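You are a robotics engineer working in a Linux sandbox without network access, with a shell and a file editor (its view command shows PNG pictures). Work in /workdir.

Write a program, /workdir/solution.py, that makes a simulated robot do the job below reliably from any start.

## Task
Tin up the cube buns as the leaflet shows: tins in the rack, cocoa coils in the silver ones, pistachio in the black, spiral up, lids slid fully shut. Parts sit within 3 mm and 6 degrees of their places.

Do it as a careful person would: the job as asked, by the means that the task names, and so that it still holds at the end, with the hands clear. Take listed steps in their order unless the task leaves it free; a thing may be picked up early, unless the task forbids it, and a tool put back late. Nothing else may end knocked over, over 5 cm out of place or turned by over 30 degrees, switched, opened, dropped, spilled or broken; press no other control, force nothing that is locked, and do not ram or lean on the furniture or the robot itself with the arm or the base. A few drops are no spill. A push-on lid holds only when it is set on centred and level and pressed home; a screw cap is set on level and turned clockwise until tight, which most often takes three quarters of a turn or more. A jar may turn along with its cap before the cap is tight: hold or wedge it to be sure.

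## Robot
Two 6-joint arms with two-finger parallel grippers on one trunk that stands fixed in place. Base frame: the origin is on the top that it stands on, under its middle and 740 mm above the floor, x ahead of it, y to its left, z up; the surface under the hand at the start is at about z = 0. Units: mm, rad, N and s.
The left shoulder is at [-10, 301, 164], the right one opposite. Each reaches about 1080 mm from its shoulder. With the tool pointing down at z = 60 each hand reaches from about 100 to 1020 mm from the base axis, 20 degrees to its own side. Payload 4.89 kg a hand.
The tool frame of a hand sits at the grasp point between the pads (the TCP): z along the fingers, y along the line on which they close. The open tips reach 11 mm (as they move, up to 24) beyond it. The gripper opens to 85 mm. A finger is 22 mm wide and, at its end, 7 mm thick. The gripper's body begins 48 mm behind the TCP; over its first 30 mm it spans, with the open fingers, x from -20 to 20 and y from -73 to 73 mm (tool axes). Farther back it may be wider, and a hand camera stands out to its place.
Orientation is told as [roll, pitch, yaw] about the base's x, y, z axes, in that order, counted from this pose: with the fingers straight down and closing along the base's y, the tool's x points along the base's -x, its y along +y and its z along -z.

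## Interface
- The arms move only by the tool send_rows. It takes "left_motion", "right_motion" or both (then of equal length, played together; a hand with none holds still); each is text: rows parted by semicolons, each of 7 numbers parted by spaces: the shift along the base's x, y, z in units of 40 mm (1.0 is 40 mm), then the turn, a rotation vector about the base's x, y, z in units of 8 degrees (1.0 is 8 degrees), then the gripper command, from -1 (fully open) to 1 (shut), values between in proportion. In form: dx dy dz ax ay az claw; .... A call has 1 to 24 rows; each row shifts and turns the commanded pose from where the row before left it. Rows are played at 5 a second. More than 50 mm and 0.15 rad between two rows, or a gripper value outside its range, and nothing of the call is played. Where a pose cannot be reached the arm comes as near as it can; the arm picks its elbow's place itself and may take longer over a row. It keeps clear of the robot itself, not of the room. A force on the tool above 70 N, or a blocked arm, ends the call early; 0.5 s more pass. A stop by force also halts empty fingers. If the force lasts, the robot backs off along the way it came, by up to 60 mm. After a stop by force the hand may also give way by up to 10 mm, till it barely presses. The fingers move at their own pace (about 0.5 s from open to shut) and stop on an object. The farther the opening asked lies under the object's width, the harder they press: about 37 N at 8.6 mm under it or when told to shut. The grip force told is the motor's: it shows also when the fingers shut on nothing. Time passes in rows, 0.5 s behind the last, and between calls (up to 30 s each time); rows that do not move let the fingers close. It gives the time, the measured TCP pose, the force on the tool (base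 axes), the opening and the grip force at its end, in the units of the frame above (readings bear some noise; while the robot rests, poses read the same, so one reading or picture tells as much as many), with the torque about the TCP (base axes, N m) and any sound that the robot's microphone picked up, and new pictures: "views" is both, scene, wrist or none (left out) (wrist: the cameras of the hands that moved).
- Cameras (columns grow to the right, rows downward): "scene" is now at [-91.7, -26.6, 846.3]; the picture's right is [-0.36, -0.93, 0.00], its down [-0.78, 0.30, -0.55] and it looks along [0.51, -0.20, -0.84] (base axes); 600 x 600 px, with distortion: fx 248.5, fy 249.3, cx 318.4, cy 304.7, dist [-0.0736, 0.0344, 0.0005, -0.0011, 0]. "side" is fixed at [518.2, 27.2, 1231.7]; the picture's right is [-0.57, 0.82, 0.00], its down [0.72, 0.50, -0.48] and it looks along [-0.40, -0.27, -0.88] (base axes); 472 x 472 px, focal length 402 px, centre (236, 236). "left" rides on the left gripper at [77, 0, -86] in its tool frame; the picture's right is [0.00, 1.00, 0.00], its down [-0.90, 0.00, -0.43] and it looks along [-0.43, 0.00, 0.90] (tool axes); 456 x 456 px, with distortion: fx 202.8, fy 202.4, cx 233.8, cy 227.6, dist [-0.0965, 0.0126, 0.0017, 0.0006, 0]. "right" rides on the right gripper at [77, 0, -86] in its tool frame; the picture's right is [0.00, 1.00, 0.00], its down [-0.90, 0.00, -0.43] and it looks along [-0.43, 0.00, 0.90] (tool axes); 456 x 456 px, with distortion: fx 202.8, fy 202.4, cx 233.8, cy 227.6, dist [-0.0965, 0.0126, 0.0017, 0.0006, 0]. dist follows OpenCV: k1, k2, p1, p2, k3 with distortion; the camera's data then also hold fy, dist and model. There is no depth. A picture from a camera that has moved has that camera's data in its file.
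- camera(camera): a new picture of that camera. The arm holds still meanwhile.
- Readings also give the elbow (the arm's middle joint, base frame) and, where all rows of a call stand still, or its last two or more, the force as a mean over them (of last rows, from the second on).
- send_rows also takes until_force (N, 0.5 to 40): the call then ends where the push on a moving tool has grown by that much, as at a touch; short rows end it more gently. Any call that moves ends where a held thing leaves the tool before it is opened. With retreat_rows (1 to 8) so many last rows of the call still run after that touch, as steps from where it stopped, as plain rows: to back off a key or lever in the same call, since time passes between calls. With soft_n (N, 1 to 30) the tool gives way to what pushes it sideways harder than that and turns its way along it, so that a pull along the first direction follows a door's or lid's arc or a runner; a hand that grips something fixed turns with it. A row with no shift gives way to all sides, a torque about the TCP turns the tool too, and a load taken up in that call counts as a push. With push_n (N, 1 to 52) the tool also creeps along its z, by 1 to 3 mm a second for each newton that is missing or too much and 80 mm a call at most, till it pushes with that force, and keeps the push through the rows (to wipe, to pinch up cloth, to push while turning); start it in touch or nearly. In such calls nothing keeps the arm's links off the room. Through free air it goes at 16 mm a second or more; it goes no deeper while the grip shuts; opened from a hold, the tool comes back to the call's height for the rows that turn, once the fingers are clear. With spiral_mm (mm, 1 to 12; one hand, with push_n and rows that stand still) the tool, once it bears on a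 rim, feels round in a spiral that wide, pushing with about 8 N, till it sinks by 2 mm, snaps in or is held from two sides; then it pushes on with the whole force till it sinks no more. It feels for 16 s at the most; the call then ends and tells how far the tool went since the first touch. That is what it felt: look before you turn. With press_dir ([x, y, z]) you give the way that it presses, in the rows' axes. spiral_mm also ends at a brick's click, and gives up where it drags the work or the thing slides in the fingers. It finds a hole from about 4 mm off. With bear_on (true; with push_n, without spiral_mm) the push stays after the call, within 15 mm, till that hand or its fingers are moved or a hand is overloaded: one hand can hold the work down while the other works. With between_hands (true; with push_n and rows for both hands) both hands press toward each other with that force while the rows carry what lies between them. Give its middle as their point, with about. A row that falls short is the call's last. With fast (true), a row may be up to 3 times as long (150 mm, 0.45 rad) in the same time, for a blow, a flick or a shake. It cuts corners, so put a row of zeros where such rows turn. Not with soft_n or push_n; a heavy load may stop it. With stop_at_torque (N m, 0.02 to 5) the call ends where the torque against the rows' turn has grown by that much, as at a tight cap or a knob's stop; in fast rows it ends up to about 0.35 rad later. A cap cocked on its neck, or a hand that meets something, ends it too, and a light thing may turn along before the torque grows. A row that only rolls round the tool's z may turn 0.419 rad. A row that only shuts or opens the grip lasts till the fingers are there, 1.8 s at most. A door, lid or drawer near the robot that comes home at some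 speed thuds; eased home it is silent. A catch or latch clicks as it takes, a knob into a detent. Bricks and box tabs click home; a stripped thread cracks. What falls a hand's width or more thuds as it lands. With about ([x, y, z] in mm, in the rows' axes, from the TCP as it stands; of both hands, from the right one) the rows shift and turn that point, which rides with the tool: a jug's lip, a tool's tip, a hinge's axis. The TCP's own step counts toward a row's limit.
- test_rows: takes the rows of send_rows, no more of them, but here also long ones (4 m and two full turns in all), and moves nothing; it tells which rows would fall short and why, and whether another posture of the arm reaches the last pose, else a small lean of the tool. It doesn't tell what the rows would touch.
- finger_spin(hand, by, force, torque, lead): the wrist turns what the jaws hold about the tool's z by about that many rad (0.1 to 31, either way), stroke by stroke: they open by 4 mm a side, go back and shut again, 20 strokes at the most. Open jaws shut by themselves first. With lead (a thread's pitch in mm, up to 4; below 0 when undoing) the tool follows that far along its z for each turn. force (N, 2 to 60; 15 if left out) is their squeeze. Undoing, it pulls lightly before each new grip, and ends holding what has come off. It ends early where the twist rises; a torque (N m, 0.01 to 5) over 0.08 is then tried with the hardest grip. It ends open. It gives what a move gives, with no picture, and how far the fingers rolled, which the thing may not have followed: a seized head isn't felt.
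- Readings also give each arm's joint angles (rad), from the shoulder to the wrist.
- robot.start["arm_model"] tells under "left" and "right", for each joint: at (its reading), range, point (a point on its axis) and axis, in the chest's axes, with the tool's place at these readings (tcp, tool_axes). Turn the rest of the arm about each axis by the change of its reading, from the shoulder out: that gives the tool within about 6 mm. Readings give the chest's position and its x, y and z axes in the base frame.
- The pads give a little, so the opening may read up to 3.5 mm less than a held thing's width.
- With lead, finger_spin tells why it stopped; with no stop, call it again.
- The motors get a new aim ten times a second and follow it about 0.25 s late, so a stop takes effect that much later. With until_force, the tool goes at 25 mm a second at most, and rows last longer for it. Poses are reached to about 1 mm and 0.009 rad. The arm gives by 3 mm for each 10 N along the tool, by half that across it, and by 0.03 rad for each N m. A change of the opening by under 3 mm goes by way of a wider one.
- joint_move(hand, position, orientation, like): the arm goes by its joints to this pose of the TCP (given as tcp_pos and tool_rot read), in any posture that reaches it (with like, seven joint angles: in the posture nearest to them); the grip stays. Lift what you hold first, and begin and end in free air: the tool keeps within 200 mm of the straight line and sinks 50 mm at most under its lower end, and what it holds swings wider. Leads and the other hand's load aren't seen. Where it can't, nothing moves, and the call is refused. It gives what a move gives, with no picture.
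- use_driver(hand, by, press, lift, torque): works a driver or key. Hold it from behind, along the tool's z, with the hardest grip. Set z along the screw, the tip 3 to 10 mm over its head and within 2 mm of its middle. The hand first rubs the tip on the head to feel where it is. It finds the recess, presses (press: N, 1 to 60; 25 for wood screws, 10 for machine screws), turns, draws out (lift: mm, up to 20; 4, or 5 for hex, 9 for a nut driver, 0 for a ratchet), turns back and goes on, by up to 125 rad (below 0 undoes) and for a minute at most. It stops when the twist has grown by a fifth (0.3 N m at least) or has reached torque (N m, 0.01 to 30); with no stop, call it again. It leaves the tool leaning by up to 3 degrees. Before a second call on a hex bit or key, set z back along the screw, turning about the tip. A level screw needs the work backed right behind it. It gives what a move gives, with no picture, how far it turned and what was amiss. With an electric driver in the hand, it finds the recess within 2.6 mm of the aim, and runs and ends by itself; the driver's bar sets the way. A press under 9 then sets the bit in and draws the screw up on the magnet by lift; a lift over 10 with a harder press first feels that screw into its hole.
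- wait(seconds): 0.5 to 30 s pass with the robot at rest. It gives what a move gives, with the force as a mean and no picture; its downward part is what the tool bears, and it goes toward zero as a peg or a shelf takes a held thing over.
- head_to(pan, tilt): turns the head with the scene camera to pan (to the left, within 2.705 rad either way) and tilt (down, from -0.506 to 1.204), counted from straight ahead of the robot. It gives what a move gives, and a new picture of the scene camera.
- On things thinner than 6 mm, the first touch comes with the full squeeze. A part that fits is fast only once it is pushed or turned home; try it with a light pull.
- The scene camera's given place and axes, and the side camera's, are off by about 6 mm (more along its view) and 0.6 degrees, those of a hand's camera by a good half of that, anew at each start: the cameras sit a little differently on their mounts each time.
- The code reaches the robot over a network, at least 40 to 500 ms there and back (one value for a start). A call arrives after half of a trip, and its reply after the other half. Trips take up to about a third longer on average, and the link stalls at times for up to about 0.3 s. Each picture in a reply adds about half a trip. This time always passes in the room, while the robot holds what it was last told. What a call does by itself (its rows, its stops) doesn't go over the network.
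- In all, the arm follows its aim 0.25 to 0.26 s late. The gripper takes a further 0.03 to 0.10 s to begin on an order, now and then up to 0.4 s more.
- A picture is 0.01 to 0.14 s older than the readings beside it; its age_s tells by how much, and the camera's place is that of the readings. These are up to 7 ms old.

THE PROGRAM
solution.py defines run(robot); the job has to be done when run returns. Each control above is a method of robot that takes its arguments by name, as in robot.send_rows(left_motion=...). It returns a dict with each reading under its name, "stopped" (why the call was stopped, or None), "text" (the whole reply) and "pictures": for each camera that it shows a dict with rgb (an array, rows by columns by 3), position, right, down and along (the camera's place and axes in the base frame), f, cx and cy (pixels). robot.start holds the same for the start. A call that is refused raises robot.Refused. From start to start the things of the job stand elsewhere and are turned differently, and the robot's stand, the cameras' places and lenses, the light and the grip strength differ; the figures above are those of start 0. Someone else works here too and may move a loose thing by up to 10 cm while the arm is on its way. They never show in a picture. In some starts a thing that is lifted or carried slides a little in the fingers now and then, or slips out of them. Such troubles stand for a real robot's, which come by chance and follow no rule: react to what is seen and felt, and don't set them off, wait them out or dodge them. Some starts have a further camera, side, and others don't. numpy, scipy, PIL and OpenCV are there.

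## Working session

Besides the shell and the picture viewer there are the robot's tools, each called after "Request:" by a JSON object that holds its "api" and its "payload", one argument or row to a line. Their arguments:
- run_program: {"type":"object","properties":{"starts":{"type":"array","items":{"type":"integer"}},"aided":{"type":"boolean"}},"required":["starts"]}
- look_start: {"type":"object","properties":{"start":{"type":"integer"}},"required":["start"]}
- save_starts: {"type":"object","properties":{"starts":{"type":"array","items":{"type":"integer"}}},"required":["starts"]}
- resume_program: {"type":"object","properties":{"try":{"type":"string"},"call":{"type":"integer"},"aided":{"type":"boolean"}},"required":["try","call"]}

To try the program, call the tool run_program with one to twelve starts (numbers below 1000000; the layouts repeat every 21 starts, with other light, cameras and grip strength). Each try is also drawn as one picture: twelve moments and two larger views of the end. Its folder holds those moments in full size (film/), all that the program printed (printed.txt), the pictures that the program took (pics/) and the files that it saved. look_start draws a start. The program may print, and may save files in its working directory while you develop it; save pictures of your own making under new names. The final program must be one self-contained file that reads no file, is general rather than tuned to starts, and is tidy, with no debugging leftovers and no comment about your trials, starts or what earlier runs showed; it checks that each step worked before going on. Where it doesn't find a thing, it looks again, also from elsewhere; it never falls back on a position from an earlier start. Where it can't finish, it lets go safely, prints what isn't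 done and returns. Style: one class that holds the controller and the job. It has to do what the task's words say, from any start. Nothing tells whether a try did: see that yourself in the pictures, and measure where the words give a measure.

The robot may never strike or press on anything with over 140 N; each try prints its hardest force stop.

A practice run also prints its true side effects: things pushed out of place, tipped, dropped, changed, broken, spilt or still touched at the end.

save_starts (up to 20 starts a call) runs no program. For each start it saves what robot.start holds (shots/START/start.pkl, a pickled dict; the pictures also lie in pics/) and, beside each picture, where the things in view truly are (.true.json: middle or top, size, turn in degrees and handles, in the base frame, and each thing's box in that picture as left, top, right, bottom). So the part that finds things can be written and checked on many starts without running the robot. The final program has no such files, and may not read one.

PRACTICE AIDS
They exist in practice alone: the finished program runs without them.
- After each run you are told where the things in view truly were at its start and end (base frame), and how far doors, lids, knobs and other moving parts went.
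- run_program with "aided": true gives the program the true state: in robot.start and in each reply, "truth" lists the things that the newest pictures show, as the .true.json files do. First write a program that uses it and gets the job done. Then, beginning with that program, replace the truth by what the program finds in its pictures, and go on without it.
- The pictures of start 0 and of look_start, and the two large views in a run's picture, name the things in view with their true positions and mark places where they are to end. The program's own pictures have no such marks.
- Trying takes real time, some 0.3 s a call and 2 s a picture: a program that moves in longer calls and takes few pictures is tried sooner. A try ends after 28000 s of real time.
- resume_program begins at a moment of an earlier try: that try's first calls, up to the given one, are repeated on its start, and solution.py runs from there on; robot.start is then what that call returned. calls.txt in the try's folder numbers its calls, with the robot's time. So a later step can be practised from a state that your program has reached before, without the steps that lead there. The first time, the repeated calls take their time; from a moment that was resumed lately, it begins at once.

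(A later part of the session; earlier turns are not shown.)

```bash
cd /workdir; wc -l buns.py; cat solution.py; ls; sed -n 1,400p buns.py
```

```text
1382 buns.py
import sys; sys.path.insert(0,'/workdir')
from chaos import Chaos
def run(robot):
    Chaos.MODE=['near','near','path']; Chaos.PROB=0.5; Chaos.PER=1
    Chaos(robot).work()
__pycache__
a.txt
aided.py
b.txt
buns.py
cal.pkl
cal0.npy
cal0r.npy
chaos.py
dev.py
devlib.py
dims.py
e1.py
e2.py
e3.py
e4.py
e5.py
e6.py
e7.py
e8.py
ed.py
heldcoils.pkl
hyp0.pkl
hyp1.pkl
insp.pkl
job.py
lay1.png
lay2.png
layouts.py
lg.sh
lidholds.pkl
mkseek.py
mont.py
motion.py
off.py
old
p1.py
pics
res.py
runs
seeks.pkl
shots
show.py
sight.py
solution.py
sp.pkl
spiral_c.npy
spiral_p.npy
start0
t1.py
t10.py
t11.py
t12.py
t13.py
t14.py
t15.py
t16.py
t17.py
t18.py
t19.py
t2.py
t20.py
t21.py
t22.py
t23.py
t24.py
t25.py
t26.py
t27.py
t28.py
t29.py
t3.py
t30.py
t31.py
t32.py
t33.py
t34.py
t35.py
t36.py
t37.py
t38.py
t39.py
t4.py
t40.py
t41.py
t42.py
t43.py
t44.py
t45.py
t46.py
t5.py
t6.py
t7.py
t8.py
t9.py
tab.py
v.png
v2.png
v3.png
vis.py
"""Tin up the cube buns: four tins into the rack, a dough coil into each, and a lid slid onto each.

All things are found by fitting edge models to the pictures of the hand cameras, which are
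calibrated on the rack first. Poses are 4 x 4 matrices in the base frame, in mm; angles are in degrees.
"""
from contextlib import suppress
from itertools import product
from types import SimpleNamespace as Record

import cv2
import numpy as np
from scipy.ndimage import maximum_filter, maximum_filter1d, uniform_filter1d
from scipy.spatial.transform import Rotation


def at(x=0.0, y=0.0, z=0.0, yaw=0.0):
    c, s = np.cos(np.radians(yaw)), np.sin(np.radians(yaw))
    return np.array([[c, -s, 0, x], [s, c, 0, y], [0, 0, 1, z], [0, 0, 0, 1.0]])


def turned(x=0.0, y=0.0, z=0.0):
    pose = np.eye(4)
    pose[:3, :3] = cv2.Rodrigues(np.radians([x, y, z]).astype(float))[0]
    return pose


def at_height(pose, z):
    return at(z=z - pose[2, 3]) @ pose


def apply(pose, points):
    return np.asarray(points) @ pose[:3, :3].T + pose[:3, 3]


def inverse(pose):
    return np.linalg.inv(pose)


def size(vectors):
    return np.linalg.norm(vectors, axis=-1)


def wrap(angle, period=360.0):
    return (angle + period / 2) % period - period / 2


def split(pose):
    """Lean (a level rotation vector) and yaw of a pose."""
    x, y, z = pose[:3, 2]
    towards = np.arctan2(y, x)
    lean = np.degrees(np.arctan2(np.hypot(x, y), z)) * np.array([-np.sin(towards), np.cos(towards), 0])
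    flat = turned(*-lean) @ pose
    return lean, np.degrees(np.arctan2(flat[1, 0], flat[0, 0]))


def tilt(pose):
    return np.degrees(np.arccos(np.clip(pose[2, 2], -1, 1)))


def change(start, end):
    """Shift and rotation vector from one pose to another."""
    return end[:3, 3] - start[:3, 3], Rotation.from_matrix(end[:3, :3] @ start[:3, :3].T).as_rotvec(degrees=True)


def about(point, turn):
    return at(*point) @ turn @ at(*-np.asarray(point))


def corners(*boxes):
    return np.array([corner for box in boxes for corner in product(*zip(*box))], float)


def ring(z, *quadrant, x=0.0, y=0.0):
    """Closed level outline, mirrored from the corners of one quadrant."""
    half = list(quadrant) + [(-a, b) for a, b in quadrant[::-1]]
    return [(x + a, y + b, z) for a, b in half + [(-a, -b) for a, b in half] + half[:1]]


def pieces(step, *lines):
    """Middles and half lengths of the short pieces that make up some polylines."""
    found = []
    for line in map(np.array, lines):
        for a, b in zip(line, line[1:]):
            count = int(round(size(b - a) / step))
            found += [(a + (b - a) * (k + 0.5) / count, (b - a) / count / 2) for k in range(count)]
    return np.array(found).transpose(1, 0, 2)


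def walls(inner, outer, low, high, x=0.0, y=0.0):
    sides = ((inner, outer), (-outer, -inner))
    return ([((x + a, y - outer, low), (x + b, y + outer, high)) for a, b in sides]
            + [((x - outer, y + a, low), (x + outer, y + b, high)) for a, b in sides])


# The robot
HANDS = ("left", "right")
SIDE = {"left": 1, "right": -1}
DOWN = np.diag([-1.0, 1.0, -1.0, 1.0])
UP = np.array([0, 0, 1.0])
OPEN = 85.0
LOST = "the held thing left the tool"
WRIST, WRIST_LINK, WRIST_OFFSET, WRIST_RADIUS = 242.0, 100.0, 133.0, 62.0
SHOULDER = [((-58, -58, 0), (58, 58, 230)), ((0, -60, 104), (205, 60, 226))]
SURVEY = ((270, 720, 30), (450, 600, 0), (450, 380, 0), (450, 130, 0), (430, -120, 0), (330, -330, 0), (210, -130, 0), (210, 110, 0))
RACK_VIEWS = ((-90, 40, 90), (90, 40, 90), (60, 9, 0), (-60, 9, 180), (0, -10, 40), (0, -10, 140))
ABOVE_ALL, NEAR_BASE = 310.0, 180.0

# The things. Sort 0 is silver or cocoa, sort 1 is black or pistachio; the slots take them in turn.
KINDS = ("tin", "coil", "lid")
SLOTS = [at(x, 9, 3) for x in (-132, -44, 44, 132)]
RIM, FLOOR, LID_FOOT, LID_START = 56.0, 4.0, 51.0, -49.0
POURING, LEAFLET_DEPTH = 125.0, 195.0
COIL_RADIUS, COIL_HEIGHT, COIL_SHOULDER, SPIRAL_PITCH, SPIRAL_HEIGHT = 21.2, 27.1, 4.2, 9.3, 26.4
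MIDDLE = {"tin": (0, 0, 28), "coil": (0, 0, 13.5), "lid": (0, -4, 4), "rack": (0, 0, 12), "leaflet": (0, 0, 0)}
EDGES = {
    "tin": pieces(9, ring(56.1, (32, 20.3), (27, 27.7)), ring(56.1, (25.5, 23.5), (23.5, 25.5)), ring(5, (24.4, 24.4)),
                  ring(1.5, (27.9, 25.5), (25.5, 27.9))),
    "tin's corners": pieces(9, *([(x, y, 3), (x, y, 51)] for x, y in product((-27.7, 27.7), repeat=2))),
    "lid": pieces(8, ring(6.8, (34.9, 29), y=-2.5), [(-34.9, 26.5, 6.8), (-34.9, 31.8, 9.2), (34.9, 31.8, 9.2), (34.9, 26.5, 6.8)],
                  *([(x, -31.5, 0), (x, 23, 0)] for x in (-34.8, 34.8)), [(-16, -28.5, 7.6), (16, -28.5, 7.6)],
                  *([(-16, y, 7), (-16, y, 24.7), (16, y, 24.7), (16, y, 7)] for y in (-31.2, -28.7))),
    "rack": pieces(14, ring(3.3, (179.5, 46.5)), *(ring(z, (a, b), (b, a), x=slot[0, 3], y=slot[1, 3]) for slot in SLOTS
                                                   for z, a, b in ((28.3, 31.1, 27), (3.3, 29.15, 26)))),
    "leaflet": pieces(25, ring(0, (210, 148.5), y=148.5)),
}
OPAQUE = {
    "tin": walls(25.8, 27.8, 1, 56) + [((-27, -27, 1), (27, 27, 4)), ((26, -22, 54), (32, 22, 56)), ((-32, -22, 54), (-26, 22, 56))],
    "coil": [((-19, -10, 0), (19, 10, 26)), ((-10, -19, 0), (10, 19, 26)), ((-15, -15, 0), (15, 15, 26))],
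    "lid": [((-35, -31.5, 5), (35, 27, 6.8)), ((-16, -31.5, 5), (16, -28.5, 25)),
            ((33, -31.5, 0), (35, 23, 6)), ((-35, -31.5, 0), (-33, 23, 6))],
    "rack": [box for slot in SLOTS for box in walls(29.2, 31.1, 3, 28, *slot[:2, 3])],
}
BULK = {
    "tin": [((-32, -28, 0), (32, 28, 56))],
    "coil": [((-21, -9, 0), (21, 9, 27)), ((-9, -21, 0), (9, 21, 27)), ((-16, -16, 0), (16, 16, 27))],
    "lid": [((-35, -31.5, 0), (35, 31.5, 9)), ((-16, -31.5, 0), (16, -28.5, 25))],
    "rack": [((-180, -47, 0), (180, 47, 3)), ((-164, -23, 0), (164, 41, 29))],
    "leaflet": [((-210, 0, -150), (210, 297, 0))],
    "wall": [((0, -2000, 0), (500, 2000, 2000))],
    "pole": [((-50, -48, 0), (48, 48, 55)), ((-110, -27, 92), (73, 27, 112)), ((-60, -25, 0), (15, 25, 500))],
    "base": [((-72, -45, 0), (72, 45, 60)), ((-45, -72, 0), (45, 72, 60)), ((-56, -56, 0), (56, 56, 230))],
}
# The ways in which a thing can lie, the usual one first, each with the turns about the vertical to try.
RESTS = {
    "tin": [(at(), np.arange(0, 180, 7.5)), (turned(x=180), np.arange(0, 180, 7.5)),
            (turned(x=90), np.arange(0, 360, 7.5)), (turned(y=86), np.arange(0, 360, 7.5))],
    "coil": [(at(), [0]), (turned(x=90), np.arange(0, 180, 12))],
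    "lid": [(at(), np.arange(0, 360, 7.5)), (turned(x=194), np.arange(0, 360, 7.5)), (turned(x=90), np.arange(0, 360, 7.5))],
    "rack": [(at(), np.arange(-120, -60, 1.5))],
    "leaflet": [(turned(x=63.1), np.arange(-110, -70, 1.0))],
}
# The ways in which a part can lean on something else.
LEANS = {kind: [(turned(*angle * np.array(axis)), np.arange(0, 360, 7.5)) for angle in angles for axis in axes]
         for kind, angles, axes in (("tin", (35, 60, 120, 150), ((1, 0), (0, 1))), ("coil", (25, 50), ((1, 0),)),
                                    ("lid", (25, 45, 65), ((1, 0), (-1, 0), (0, 1), (0, -1))))}

# Fitting: the spread allowed along and about three axes, and the score of a believable fit.
FIXED = (0, 0, 0, 0, 0, 0)
SLIDING = (20, 20, 0, 0, 0, 20)
SHIFTING = (20, 20, 20, 0, 0, 0)
LEVEL = (20, 20, 20, 0, 0, 20)
FREE = (20, 20, 10, 10, 10, 20)
SLIPPING = (6, 1, 6, 0, 0, 0)
SWINGING = (6, 1, 6, 0, 8, 0.5)
MOUNT_PLAY = (3, 3, 6, 0.4, 0.4, 0.4)
GOOD = 0.62
CELL = 2.5


def edges(kind, pose, eye):
    """Edge pieces, in its own frame, of a thing seen from a point."""
    if kind == "tin" and tilt(pose) > 30:
        return np.concatenate([EDGES["tin"], EDGES["tin's corners"]], axis=1)
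    if kind != "coil":
        return EDGES[kind]
    eye = apply(inverse(pose), eye)
    spread = np.arccos(min(1, COIL_RADIUS / (size(eye[:2]) + 1e-6)))
    angle = np.arctan2(eye[1], eye[0]) + np.r_[spread, -spread, (np.arange(24) + 0.5) * np.pi / 12]
    flanks, out = np.split(np.stack([np.cos(angle), np.sin(angle), 0 * angle], 1), [2])
    found = [(flank * COIL_RADIUS + UP * z, UP * 3.2) for flank in flanks for z in (7, 13.5, 20) if spread > 0.9]
    for sign, z in ((-1, COIL_SHOULDER), (1, COIL_HEIGHT - COIL_SHOULDER)):
        rise = -np.arctan((out @ eye - COIL_RADIUS) / (eye[2] - z + 1e-6))[:, None]
        middle = out * (COIL_RADIUS - COIL_SHOULDER * (1 - np.cos(rise))) + UP * (z + COIL_SHOULDER * np.sin(rise))
        keep = sign * rise[:, 0] > 0
        found += zip(middle[keep], 2.7 * np.cross(UP, out)[keep])
    return np.array(found).transpose(1, 0, 2)


def grounded(kind, pose):
    """The pose, raised or lowered till the thing touches the table."""
    return pose if kind == "leaflet" else at(z=-apply(pose, corners(*BULK[kind]))[:, 2].min()) @ pose


def centre(thing):
    return apply(thing.pose, MIDDLE[thing.kind])


def tip_reach(gap):
    return np.interp(gap, [0, 15, 34, 43, 56, 70, 85], [24, 24.6, 23.1, 22.3, 19.9, 16, 10.9])


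def finger_boxes(gap):
    """What hides the view of a hand's camera, in the tool frame."""
    tip = tip_reach(gap)
    return [((-22, -75, -75), (22, 75, -54))] + [
        np.sort([(-wide, side * (gap / 2 + inner), tip - far), (wide, side * (gap / 2 + outer), tip - near)], axis=0)
        for side in (-1, 1) for near, far, wide, inner, outer in ((-1, 38, 11.5, 0.5, 9), (20, 55, 13, 6, 19), (48, 75, 19, 4, 34))]


def hand_points(gap):
    """Points on the outside of the fingers, the gripper and its camera, in the tool frame."""
    tip = tip_reach(gap)
    fingers = [(x * wide, y * (gap / 2 + thick), tip - back) for x in (-1, 0, 1) for y in (-1, 1)
               for back, wide, thick in ((0, 11, 0), (0, 11, 8), (18, 11, 10), (34, 11, 17), (46, 18, 31), (70, 20, 33))]
    body = [(x, y, z) for x, y, _ in ring(0, (42, 17), (17, 42))[1:] for z in (-75, -130, -190)]
    return np.r_[fingers, body, corners(((60, -25, -115), (100, 25, -72)))]


class Baker:
    """Moves the arms, finds the things and does the job. A step that fails raises RuntimeError."""

    def __init__(self, robot):
        self.robot = robot
        self.read = robot.start
        chest = np.array(robot.start["chest position"][:2])
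        self.base = {hand: chest + robot.start["arm_model"][hand]["point"][0][:2] for hand in HANDS}
        self.aim = {hand: self.tool(hand) for hand in HANDS}
        self.gap = {hand: OPEN for hand in HANDS}
        self.parked = {hand: False for hand in HANDS}
        self.rig = {hand: inverse(self.frame(robot.start["pictures"][hand])) @ self.tool(hand) for hand in HANDS}
        self.mount = {hand: at() for hand in HANDS}
        self.sharpness = {hand: 0.55 for hand in HANDS}
        self.hand = HANDS[0]
        self.wall = Record(kind="wall", pose=at(x=650), slot=None)
        self.things = [self.wall, Record(kind="pole", pose=at(), slot=None)]
        self.things += [Record(kind="base", pose=at(*self.base[hand]), slot=None) for hand in HANDS]
        self.rack = None
        self.rack_score = 0.45
        self.rack_lost = False
        self.askew = set()
        self.searches = dict.fromkeys(KINDS, 0)
        self.spots = []
        self.spoiled = []
        self.illusions = []
        self.safe_x = 400.0

    # ---------------------------------------------------------------- Moving

    def tool(self, hand):
        pose = at(*self.read[hand + "_tcp_pos"])
        pose[:3, :3] = Rotation.from_euler("xyz", self.read[hand + "_tool_rot"]).as_matrix()
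        return pose @ DOWN

    def width(self):
        return self.read[self.hand + "_gripper_width"]

    def bearing(self, hand, pose):
        """Direction of the arm and distance of its wrist from its base."""
        x, y = apply(pose, (0, 0, -WRIST))[:2] - self.base[hand]
        radius = np.hypot(x, y)
        return np.degrees(np.arctan2(y, x) + SIDE[hand] * np.arcsin(min(1, WRIST_OFFSET / radius))), radius

    def roll(self, hand, pose):
        return wrap(split(pose @ DOWN)[1] - self.bearing(hand, pose)[0])

    def posed(self, place, lean=(0, 0, 0), roll=0.0):
        pose = at(*place) @ turned(*lean)
        return pose @ at(yaw=self.bearing(self.hand, pose @ DOWN)[0] + roll) @ DOWN

    def rows(self, path, step, turn):
        rows, claw = [], 1 - 2 * self.gap[self.hand] / OPEN
        for start, end in zip([self.aim[self.hand]] + path, path):
            shift, spin = change(start, end)
            count = int(max(1, np.ceil(size(shift) / step), np.ceil(size(spin) / turn)))
            rows += [" ".join(f"{value:.5f}" for value in (*shift / count / 40, *spin / count / 8, claw))] * count
        return rows

    def follow(self, *path, gap=None, step=48.0, rest=0, **guard):
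        """Move the working hand through the poses; returns why the move ended early, if it did."""
        hand, path = self.hand, list(path) or [self.aim[self.hand]]
        if gap is not None:
            self.gap[hand] = float(np.clip(gap, 0, OPEN))
        rows = self.rows(path + path[-1:] * rest, step, 8.3)
        self.parked[hand] = False
        for first in range(0, len(rows), 24):
            self.read = self.robot.send_rows(**{hand + "_motion": ";".join(rows[first:first + 24])}, **guard)
            why = self.read["stopped"] or next((key for key in self.read if "out of reach" in key), None)
            if why or "push_n" in guard:
                self.aim[hand] = self.tool(hand)
                if why and LOST in why:
                    raise RuntimeError(LOST)
                return why
        shift, spin = change(path[-1], self.tool(hand))
        trust = 1.0 if size(shift) > 12 else 0.25
        self.aim[hand] = at(*shift * trust) @ about(path[-1][:3, 3], turned(*spin * trust)) @ path[-1]
        return "the hand fell short" if size(shift) > 12 else None

    def go(self, *path, **how):
        why = self.follow(*path, **how)
        if why:
            raise RuntimeError(why)

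    def shift(self, x=0.0, y=0.0, z=0.0, **how):
        return self.follow(at(x, y, z) @ self.aim[self.hand], **how)

    def settle(self, *path, within=0.8):
        """Bring the measured pose, not just the aim, to the end of a path; a touch ends it."""
        why = self.follow(*path, until_force=7)
        for _ in range(4):
            miss = change(self.tool(self.hand), path[-1])[0]
            if why or size(miss) < within:
                break
            why = self.shift(*0.7 * miss, until_force=7)
        return why

    def ascent(self, pose, height):
        """Poses from a pose up to a height: straight up, but outward where the arm would meet its own base."""
        rise, out = max(0, height - pose[2, 3]), pose[:2, 3] - self.base[self.hand]
        extra = min(NEAR_BASE - size(out), rise - 30)
        return [at(z=30) @ pose, at(*out / size(out) * extra, rise) @ pose] if extra > 0 else [at(z=rise) @ pose]

    def rise(self, height):
        """Lift the hand; where the robot's own body is in the way, it steps aside first."""
        start = self.aim[self.hand]
        for distance, yaw in [(0, 0), *product((25, 60), range(0, 360, 45))]:
            aside = at(*distance * at(yaw=yaw)[:2, 0]) @ start
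            path = self.ascent(aside, height)
            clear = not distance or self.room(apply(aside, hand_points(self.width()))).min() > 5
            if clear and self.possible([aside, at(z=(path[-1] - aside)[2, 3] / 3) @ aside] + path[-1:]):
                with suppress(RuntimeError):
                    if distance:
                        self.follow(aside, until_force=6)
                    self.follow(*path)
                return

    def track(self, start, end):
        """Way-points in the plane that bend round the arms' bases and the camera's pole."""
        along = np.linspace(0, size(end - start), int(size(end - start) / 10) + 2)
        points = np.linspace(start, end, len(along))
        for middle, radius in [(self.base[h], 300 if h == self.hand else 220) for h in HANDS] + [(np.zeros(2), 190)]:
            far = size(points - middle) + 1e-6
            wanted = np.minimum(radius, np.minimum(far[0] + along, far[-1] + along[-1] - along))
            points = middle + (points - middle) * (np.maximum(far, wanted) / far)[:, None]
        return points

    def drawn_in(self, pose):
        """The pose, drawn back till hand and wrist can pass the leaflets."""
        front = max(pose[0, 3], apply(pose, (0, 0, -WRIST))[0] - 60)
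        return pose if pose[2, 3] > ABOVE_ALL - 10 else at(x=min(0, self.safe_x - front)) @ pose

    def route(self, goal, height):
        """Poses up to the height, across in front of the leaflets and down to the goal; higher where a load tilts."""
        hand, start = self.hand, self.aim[self.hand]
        path, descent = self.ascent(start, height), self.ascent(goal, height)[::-1]
        shift, turn = change(path[-1], descent[0])
        if size(shift) > 130 or size(turn) > 20:
            a, b = self.drawn_in(path[-1]), self.drawn_in(descent[0])
            path.append(a)
            points = self.track(a[:2, 3], b[:2, 3])
            along = np.r_[0, np.cumsum(size(np.diff(points, axis=0)) + 1e-6)]
            leans, rolls = [split(pose @ DOWN)[0] for pose in (a, b)], [self.roll(hand, pose) for pose in (a, b)]
            swing = np.hypot(rolls[1] - rolls[0] + self.bearing(hand, b)[0] - self.bearing(hand, a)[0], size(leans[1] - leans[0]))
            for t in np.linspace(0, 1, int(max(along[-1] / 44, swing / 7.5)) + 2)[1:]:
                place = [np.interp(t * along[-1], along, points[:, k]) for k in (0, 1)] + [a[2, 3] + t * (b[2, 3] - a[2, 3])]
                pose = self.posed(place, leans[0] + t * (leans[1] - leans[0]), rolls[0] + t * (rolls[1] - rolls[0]))
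                dip = min(tilt(pose @ inverse(a)), tilt(pose @ inverse(b)), 45)
                path.append(at(z=dip) @ pose)
        path += descent + [goal]
        return [pose for pose, before in zip(path, [start] + path) if not np.allclose(pose, before, atol=1e-3)] or [goal]

    def travel(self, goal, height=0.0, **how):
        """Go to a pose in free air; where the arm cuts a bend short, go on from there."""
        for skipped in range(4):
            why = self.follow(*self.route(goal, height)[skipped:] or [goal], **how)
            if not why or self.read["stopped"] or size(self.read[self.hand + "_contact_force"]) > 10:
                break
        if why:
            raise RuntimeError(why)

    def possible(self, poses):
        """Whether the robot says that the working hand can get to all these poses."""
        with suppress(self.robot.Refused):
            reply = self.robot.test_rows(**{self.hand + "_motion": ";".join(self.rows(poses, 4000, 180))})
            return "fall short" not in reply["text"]
        return False

    def reachable(self, goal, height=0.0):
        """Whether the working hand can get to a pose from the height over it, with some play to all sides."""
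        *between, top = self.ascent(goal, height)
        path = self.route(top, height)
        path = [path[i] for i in np.unique(np.linspace(0, len(path) - 1, 11).round().astype(int))]
        middle = between[0] if between else at(z=(top - goal)[2, 3] / 2) @ goal
        return self.possible(path + [at(x, y, z) @ pose for pose, z in ((top, 4), (middle, 0), (goal, -4))
                                     for x, y in ((8, 0), (0, 8), (-8, 0), (0, -8))])

    def swung(self, angle):
        return self.posed((*self.base[self.hand] + 380 * at(yaw=SIDE[self.hand] * angle)[:2, 0], ABOVE_ALL + 20))

    def use(self, hand):
        """Swing the other arm round to the back and this one to the front."""
```

```bash
cd /workdir; sed -n 400,720p buns.py
```

```text
        """Swing the other arm round to the back and this one to the front."""
        self.hand = other = HANDS[hand == "left"]
        if not self.parked[other]:
            x, y = self.aim[other][:2, 3] - self.base[other]
            angle = np.clip(np.degrees(np.arctan2(SIDE[other] * y, x)), -40, 146)
            self.travel(self.swung(angle), 110, gap=OPEN)
            self.go(*map(self.swung, np.linspace(angle, 146, int((146 - angle) / 7) + 2)[1:]))
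            self.parked[other] = True
        self.hand = hand
        if self.parked[hand]:
            self.go(*map(self.swung, np.linspace(146, 0, 22)[1:]))

    # ---------------------------------------------------------------- Seeing

    def frame(self, picture):
        frame = at(*picture["position"])
        frame[:3, :3] = Rotation.from_matrix(np.transpose([picture[axis] for axis in ("right", "down", "along")])).as_matrix()
        return frame

    def look(self):
        """A view from the working hand's camera."""
        picture = self.robot.camera(camera=self.hand)["pictures"][self.hand]
        frame, image = self.frame(picture), cv2.GaussianBlur(np.ascontiguousarray(picture["rgb"]), (0, 0), 0.6)
        shoulder = at(*self.base[self.hand], yaw=self.bearing(self.hand, self.tool(self.hand))[0] - 90 * SIDE[self.hand])
        view = Record(hand=self.hand, frame=frame, tool=frame @ self.rig[self.hand], image=image, fingers=finger_boxes(self.width()),
                      shoulder=shoulder,
                      focal=np.array([picture["f"], picture["fy"]]), centre=np.array([picture["cx"], picture["cy"]]),
                      dist=picture["dist"], table=np.median(image[:240:4, ::4], (0, 1)) + 4,
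                      clear=np.pad(np.ones(np.subtract(image.shape[:2], 10), np.uint8), 5))
        for box in view.fingers:
            cv2.fillConvexPoly(view.clear, cv2.convexHull(self.pixels(view, apply(view.tool, corners(box))).round().astype(np.int32)), 0)
        return view

    def camera(self, view):
        return view.frame @ self.mount[view.hand]

    def eye(self, view):
        return self.camera(view)[:3, 3]

    def pixels(self, view, points):
        local = apply(inverse(self.camera(view)).astype(points.dtype), points)
        x, y = (np.clip(local[..., k] / np.maximum(local[..., 2], 1), -3, 3) for k in (0, 1))
        k1, k2, p1, p2 = map(float, view.dist[:4])
        square = np.minimum(x * x + y * y, 3)
        scale = 1 + square * (k1 + square * k2) + 2 * (p1 * y + p2 * x)
        return np.stack([x * scale + p2 * square, y * scale + p1 * square], -1) * view.focal + view.centre

    def sample(self, picture, pixels):
        flat = pixels.reshape(-1, pixels.shape[-2], 2).astype(np.float32)
        return cv2.remap(picture, flat, None, cv2.INTER_LINEAR).reshape(pixels.shape[:-1] + picture.shape[2:])

    def unhidden(self, eye, points, pose, boxes):
        """Which points can be seen from the eye past the boxes of a thing in this pose."""
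        back, boxes = inverse(pose), np.reshape(boxes, (-1, 2, 3))
        start = apply(back, points)[:, None]
        ray = apply(back, eye) - start + 1e-9
        a, b = (boxes[:, 0] + 0.3 - start) / ray, (boxes[:, 1] - 0.3 - start) / ray
        return ~(np.maximum(np.minimum(a, b).max(-1), 0) < np.minimum(np.maximum(a, b).min(-1), 1)).any(1)

    def shows(self, view, points, thing):
        """Which of a thing's points a view shows."""
        pixels = self.pixels(view, points)
        keep = ((pixels > 5) & (pixels < np.subtract(view.image.shape[1::-1], 6))).all(1)
        near = [t for t in self.things if t is not thing and t.kind in OPAQUE
                and size((t.pose - thing.pose)[:2, 3]) < (220 if "rack" in (t.kind, thing.kind) else 110)]
        if thing.kind in OPAQUE and thing.kind != "coil":
            near.append(thing)
        for pose, boxes in [(view.tool, view.fingers), (view.shoulder, SHOULDER)] + [(t.pose, OPAQUE[t.kind]) for t in near]:
            if keep.any():
                keep[keep] = self.unhidden(self.eye(view), points[keep], pose, boxes)
        return keep

    def visible(self, thing, view):
        """The edge pieces of a thing that a view shows, in the base frame."""
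        middle, half = edges(thing.kind, thing.pose, self.eye(view))
        middle, half = apply(thing.pose, middle), half @ thing.pose[:3, :3].T
        keep = self.shows(view, middle, thing) & (size(self.pixels(view, middle + half) - self.pixels(view, middle - half)) > 1.5)
        return middle[keep], half[keep]

    def contrasts(self, view, middle, half, reach, by_hue):
        """Offsets and strengths of the picture's edges across some edge pieces, and the pixels that they move for each mm."""
        line = self.pixels(view, middle[:, None] + half[:, None] * np.linspace(-0.8, 0.8, 5)[:, None])
        across = (line[:, -1] - line[:, 0])[:, ::-1] * (1, -1)
        across /= size(across)[:, None]
        slope = np.einsum("nij,nj->ni", self.pixels(view, middle[:, None] + np.eye(3)) - line[:, 2:3], across)
        count = int(reach * size(slope).max() / 0.7) + 7
        steps = np.arange(-count, count + 1) * 0.7
        colour = self.sample(view.image, line[:, :, None] + across[:, None, None] * steps[:, None]).mean(1, dtype=np.float32)
        rise, around = np.gradient(colour, 0.7, axis=1), uniform_filter1d(colour, 7, axis=1) + 1
        if by_hue:
            rise = 1.7 * rise - around * ((rise * around).sum(2) / size(around) ** 2)[..., None]
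        rise = size(rise)
        floor = 0.05 * (size(around) + 30) + 0.25 * maximum_filter1d(rise, 9, axis=1)
        left, here, right = rise[:, :-2], rise[:, 1:-1], rise[:, 2:]
        strength = ((here > left) & (here >= right)) * here ** 2 / (here ** 2 + floor[:, 1:-1] ** 2)
        offset = steps[1:-1] + 0.35 * (right - left) / np.maximum(2 * here - left - right, 1e-6)
        best = np.argsort(-strength * np.exp(-(steps[1:-1] / steps[-1]) ** 2), axis=1)[:, :7]
        return np.take_along_axis(offset, best, 1), np.take_along_axis(strength, best, 1), slope

    def fit(self, group, views, play, reach=3.0, axes=at(), mount_play=FIXED):
        """Move a group of things as a whole till its edges lie on those in the views; returns how well they do.

        The edges may be off by the reach at first. With some play in the mounts, the cameras are calibrated too."""
        spread, total = np.array(play + mount_play * 2, float), np.zeros(18)
        for width in np.geomspace(reach, 1.0, 3):
            pivot = at(*centre(group[0]) - axes[:3, 3]) @ axes
            rows = []
            for view in views:
                middle, half = np.concatenate([self.visible(thing, view) for thing in group], axis=1)
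                if len(middle) > 3:
                    offset, strength, slope = self.contrasts(view, middle, half, 2 * width, group[0].kind == "coil")
                    effect = np.zeros((len(middle), 3, 6))
                    for column, frame, sign in ((0, pivot, 1), (1 + HANDS.index(view.hand), self.camera(view), -1)):
                        local = sign * slope @ frame[:3, :3]
                        effect[:, column] = np.c_[local, np.radians(np.cross(apply(inverse(frame), middle), local))]
                    rows.append((offset, strength, size(slope), effect.reshape(-1, 18) * spread,
                                 np.full(len(middle), self.sharpness[view.hand])))
            if not rows:
                return 0.0
            offset, strength, scale, effect, usual = map(np.concatenate, zip(*rows))
            step = np.zeros(18)
            for share in np.geomspace(0.7, 0.2, 8):
                blur = np.hypot(0.6, scale * width * share)
                match = strength * np.exp(-0.5 * ((offset - (effect @ step)[:, None]) / blur[:, None]) ** 2)
                weight = match.sum(1) / (match.sum(1) + 0.2) / (2 * blur) ** 2
                target = (match * offset).sum(1) / (match.sum(1) + 1e-9)
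                step = np.linalg.solve(effect.T * weight @ effect + np.eye(18), effect.T @ (weight * target) - total)
            total += step
            move, *mounts = (at(*twist[:3]) @ turned(*twist[3:]) for twist in (step * spread).reshape(3, 6))
            for thing in group:
                thing.pose = pivot @ move @ inverse(pivot) @ thing.pose
            for hand, mount in zip(HANDS, mounts):
                self.mount[hand] = self.mount[hand] @ mount
        return match.max(1).sum() / (usual.sum() + 3)

    def fit_best(self, part, guesses, views, play, doubt, **how):
        """Fit a part from each guess and keep the result that is best when the doubt about its pose is counted."""
        results = []
        for part.pose in guesses:
            results.append((self.fit([part], views, play, **how), part.pose))
        score, part.pose = max(results, key=lambda result: result[0] - doubt(result[1]))
        return score

    def spiral(self, pose, view, span=6):
        """How clearly a view shows a spiral on top of a coil in this pose, and how far off its middle is."""
        x, y = np.mgrid[-16:16.1:0.5, -16:16.1:0.5]
        wave = (np.exp(1j * (2 * np.pi * np.hypot(x, y) / SPIRAL_PITCH + np.arctan2(y, x))) * (np.hypot(x, y) < 16)).astype(np.complex64)
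        x, y = np.mgrid[-16 - span:16.1 + span:0.5, -16 - span:16.1 + span:0.5]
        pixels = self.pixels(view, apply(pose, np.dstack([x, y, 0 * x + SPIRAL_HEIGHT])))
        top = np.log(self.sample(view.image, pixels).sum(2, dtype=np.float32) + 20)
        top = np.clip(top - cv2.GaussianBlur(top, (0, 0), 7), -0.3, 0.3)
        real, imaginary, power = (cv2.matchTemplate(a, b.copy(), cv2.TM_CCORR)
                                  for a, b in ((top, wave.real), (top, wave.imag), (top * top + 0.001, abs(wave))))
        match = np.dstack([real, imaginary]) / np.sqrt(power * abs(wave).sum() / 2)[..., None]
        match = cv2.resize(match, None, fx=5, fy=5, interpolation=cv2.INTER_CUBIC) @ (1, 1j)
        peak = np.unravel_index(abs(match).argmax(), match.shape)
        eccentric = 0.45 * np.exp(1j * (np.angle(match[peak]) - 0.45))
        return abs(match[peak]), np.array(peak) / 10 - 0.2 - span - (eccentric.real, eccentric.imag)

    def spirals(self, coil, pose, views):
        """The spiral's clearness and offset in each view that faces the coil's top."""
        top = apply(pose, [(0, 0, SPIRAL_HEIGHT)])
        return [self.spiral(pose, view) for view in views
                if (self.eye(view) - top[0]) @ pose[:3, 2] > 0.25 * size(self.eye(view) - top[0]) and self.shows(view, top, coil)[0]]

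    def orient(self, coil, views):
        """Turn a coil's pose so that its top is where the views show the spiral, or away from a plain end."""
        ends = [coil.pose, coil.pose @ about(MIDDLE["coil"], turned(x=180))]
        seen = [self.spirals(coil, pose, views) for pose in ends]
        end = int(np.argmax([max([clear for clear, _ in found], default=0.55) for found in seen]))
        coil.pose = ends[end]
        offsets = [offset for clear, offset in seen[end] if clear > 0.55]
        if offsets:
            x, y = np.degrees(np.mean(offsets, 0) / (SPIRAL_HEIGHT - MIDDLE["coil"][2]))
            coil.pose = coil.pose @ about(MIDDLE["coil"], turned(-y, x))

    def locate(self, part, views):
        """Fit a loose part freely; it is taken to be level, or on the table, where that fits about as well."""
        self.fit([part], views, FREE, 4)
        if part.kind == "coil":
            self.orient(part, views)
        level = about(centre(part), turned(*-split(part.pose)[0])) @ part.pose
        nearly_level = tilt(part.pose) < (7 if part.kind == "coil" else 10)
        options = [] if nearly_level and part.kind == "coil" else [(part.pose, SHIFTING, 0)]
        if nearly_level:
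            options += [(level, LEVEL, 0.05)] + [(at_height(level, 0), SLIDING, 0.12)] * int(level[2, 3] < 4)
        results = []
        for part.pose, play, favour in options:
            results.append((self.fit([part], views, play, 2), favour, part.pose))
        score, _, part.pose = max(results, key=lambda result: result[0] + result[1])
        return score

    def believable(self, part):
        """The score that a part's fit has to reach; pistachio dough stands out little from wood."""
        return GOOD * (0.8 if (part.kind, part.sort) == ("coil", 1) else 1)

    def tint(self, part, views):
        """The colour of a part's top against that of the table, as logarithms of red, green and blue."""
        spread, z = (4.0, RIM + 1) if part.kind == "tin" else (2.0, 20)
        points = apply(part.pose, [(x * spread, y * spread, z) for x, y in product(range(-5, 6), repeat=2)])
        colours = [np.log((self.sample(view.image, self.pixels(view, points)) + 4.0) / view.table)[self.shows(view, points, part)]
                   for view in views]
        return np.median(np.concatenate(colours + [np.zeros((1, 3))]), axis=0)

    def level_edges(self, views, z, low, shape):
        """Directions of the edges that the views agree on in a level plane, as doubled angles, and how well it was seen."""
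        grid = np.dstack([*(np.indices(shape) * CELL + low[:, None, None]), np.full(shape, z)]).astype(np.float32)
        field, count = np.zeros(shape + (2,), np.float32), np.full(shape, 0.25, np.float32)
        for view in views:
            eye = self.eye(view)
            span = 1.45 * (eye[2] - z)
            box = tuple(slice(*np.clip((eye[k] - low[k] + (-span, span)) / CELL, 0, shape[k]).astype(int)) for k in (0, 1))
            if min(grid[box].shape[:2]) > 3:
                pixels = self.pixels(view, grid[box])
                flat = self.sample(view.image, pixels).astype(np.float32)
                a, b = (cv2.Sobel(flat, -1, k, 1 - k, scale=0.125) for k in (0, 1))
                aa, bb, ab, light = (np.einsum("ijk,ijk->ij", *pair) for pair in ((a, a), (b, b), (a, b), (flat, flat)))
                weight = self.sample(view.clear, pixels) * np.clip(2.5 - 2.5 * size(grid[box][..., :2] - eye[:2]) / span, 0, 1)
                field[box] += np.dstack([bb - aa, -2 * ab]) * (weight / (aa + bb + (0.06 * (np.sqrt(light) + 30)) ** 2))[..., None]
                count[box] += weight
        return cv2.GaussianBlur(field / count[..., None], (0, 0), 0.7).transpose(2, 0, 1).copy(), count

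    def candidates(self, kind, rests, views, low, high, count):
        """For each way to lie, the poses between two corners in which a thing's top edges fit the views best."""
        margin = 90 if kind in ("rack", "leaflet") else 25
        low, inner = np.array(low, float), (np.subtract(high, low) / CELL).astype(int)
        planes, found = {}, []
        for rest, yaws in rests:
            eye = (0.1, 0.1, 900)
            middle, half = edges(kind, rest, eye)
            middle, half = apply(rest, middle), half @ rest[:3, :3].T
            keep = self.unhidden(eye, middle, rest, OPAQUE.get(kind, []) * (kind != "coil"))
            keep &= (abs(half[:, 2]) < 0.5 * size(half)) & (middle[:, 2] < 150)
            middle, half, levels = middle[keep], half[keep], (middle[keep, 2] / 4).round() * 4
            for z in set(levels) - set(planes):
                planes[z] = self.level_edges(views, z, low - margin * CELL, tuple(inner + 2 * margin))[0]
            best, turn = np.full(inner, -1, np.float32), np.zeros(inner)
            for yaw in yaws:
                score = np.zeros(inner, np.float32)
                cells = (apply(at(yaw=yaw), middle)[:, :2] / CELL).round().astype(int) + margin
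                for (i, j), z, angle in zip(cells, levels, 2 * (np.arctan2(half[:, 1], half[:, 0]) + np.radians(yaw))):
                    for plane, share in zip(planes[z], (np.cos(angle), np.sin(angle))):
                        cv2.scaleAdd(plane[i:i + inner[0], j:j + inner[1]], share / len(middle), score, score)
                turn[score > best] = yaw
                best = np.maximum(best, score)
            peaks = sorted(map(tuple, np.argwhere((best == maximum_filter(best, 15)) & (best > 0.1))), key=lambda peak: -best[peak])
            poses = (at(*low + np.multiply(peak, CELL), yaw=turn[peak]) @ rest for peak in peaks[:40])
            found += [pose for pose in poses if kind not in KINDS or self.vacant(kind, pose)][:count]
        return found

    # ---------------------------------------------------------------- Knowing where things are

    def parts(self, kind):
        return [thing for thing in self.things if thing.kind == kind]

    def filling(self, kind, slot):
        return next((part for part in self.parts(kind) if part.slot == slot), None)

    def forget(self, part):
        self.things = [thing for thing in self.things if thing is not part]

    def room(self, points, skip=()):
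        """Distances from the points to the nearest thing but those skipped; negative inside one."""
        boxes = [(t.pose, *box) for t in self.things if not any(t is s for s in skip) for box in BULK[t.kind]]
        poses, low, high = map(np.array, zip(*boxes))
        local = (np.asarray(points) - poses[:, None, :3, 3]) @ poses[:, :3, :3]
        out = np.maximum(low[:, None] - local, local - high[:, None])
        return (size(np.maximum(out, 0)) + np.minimum(out.max(2), 0)).min(0)

    def vacant(self, kind, pose):
        """Whether a part could lie like this without being inside something known."""
        return self.room(apply(pose, 0.7 * corners(*BULK[kind]) + 0.3 * np.array(MIDDLE[kind]))).min() > 0 \
            and self.room([apply(pose, MIDDLE[kind])])[0] > 0

    def nearest(self, views, point, count=6):
        return sorted(views, key=lambda view: size((self.eye(view) - point)[:2]))[:count]

    def look_from(self, poses, height=0.0, count=None):
        """Views from those of the poses that the working hand can get to and that offer a new viewpoint."""
        views = []
        for pose in poses:
            eye = (pose @ inverse(self.rig[self.hand]))[:3, 3]
            wanted = len(views) != count and all(size(eye - self.eye(view)) > 25 for view in views)
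            if wanted and np.isfinite(self.strain(self.hand, pose, OPEN, (), 12)) and self.reachable(pose, height):
                self.travel(pose, height, gap=OPEN)
                views.append(self.look())
        return views

    def look_round(self, point, height, offsets, count):
        """Views with a point at these offsets from the hand, which is turned as little as need be."""
        roll = self.roll(self.hand, self.aim[self.hand])
        rolls = sorted((roll, 0, 60, -60, 130, -130), key=lambda other: abs(other - roll))
        turns = [self.aim[self.hand]] if tilt(self.aim[self.hand] @ DOWN) < 20 else []
        poses = []
        for turn, (x, y) in product(turns + [self.posed((*point[:2], height), roll=roll) for roll in rolls], offsets):
            ahead = at(*point[:2], height, split(turn @ DOWN)[1]) @ at(x, y)
            poses.append(at(*ahead[:3, 3] - turn[:3, 3]) @ turn)
        return self.look_from(poses, min(height, 140), count)

    def look_at_end(self, part):
        """A view of one end of a part that lies on its side."""
        axis = at(*centre(part)[:2], 120, np.degrees(np.arctan2(*part.pose[1::-1, 2])))
        poses = [axis @ at(yaw=yaw) @ at(x, y) @ DOWN for yaw, x, y in
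                 ((0, -70, 0), (180, -70, 0), (90, 77, 135), (90, 77, -135), (270, 77, 135), (270, 77, -135))]
        return self.look_from(sorted(poses, key=lambda pose: size(change(self.aim[self.hand], pose)[1])), 120, 1)

    def survey(self, hand, shift=0.0):
        self.use(hand)
        return self.look_from([at(x - shift, SIDE[hand] * (y - shift), ABOVE_ALL, SIDE[hand] * yaw) @ DOWN for x, y, yaw in SURVEY], ABOVE_ALL)

    def find_leaflets(self, views):
        """Leaflets stand before the back wall, at this station and the next ones; low moves keep in front of them."""
        found = [Record(kind="leaflet", pose=pose, slot=None)
                 for pose in self.candidates("leaflet", RESTS["leaflet"], views, (380, -1100), (640, 1100), 20)]
        scores = [self.fit([leaflet], self.nearest(views, centre(leaflet), 8), SLIDING, 16) for leaflet in found]
        for score, leaflet in sorted(zip(scores, found), key=lambda pair: -pair[0]):
            if score > GOOD and all(size(centre(leaflet) - centre(other)) > 400 for other in self.parts("leaflet")):
                self.things.append(leaflet)
        if self.parts("leaflet"):
            self.safe_x = min(440, *(apply(t.pose, (x, 0, 0))[0] - 30 for t in self.parts("leaflet") for x in (-210, 210)))
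            self.wall.pose = at(x=max(leaflet.pose[0, 3] for leaflet in self.parts("leaflet")) + LEAFLET_DEPTH)
```

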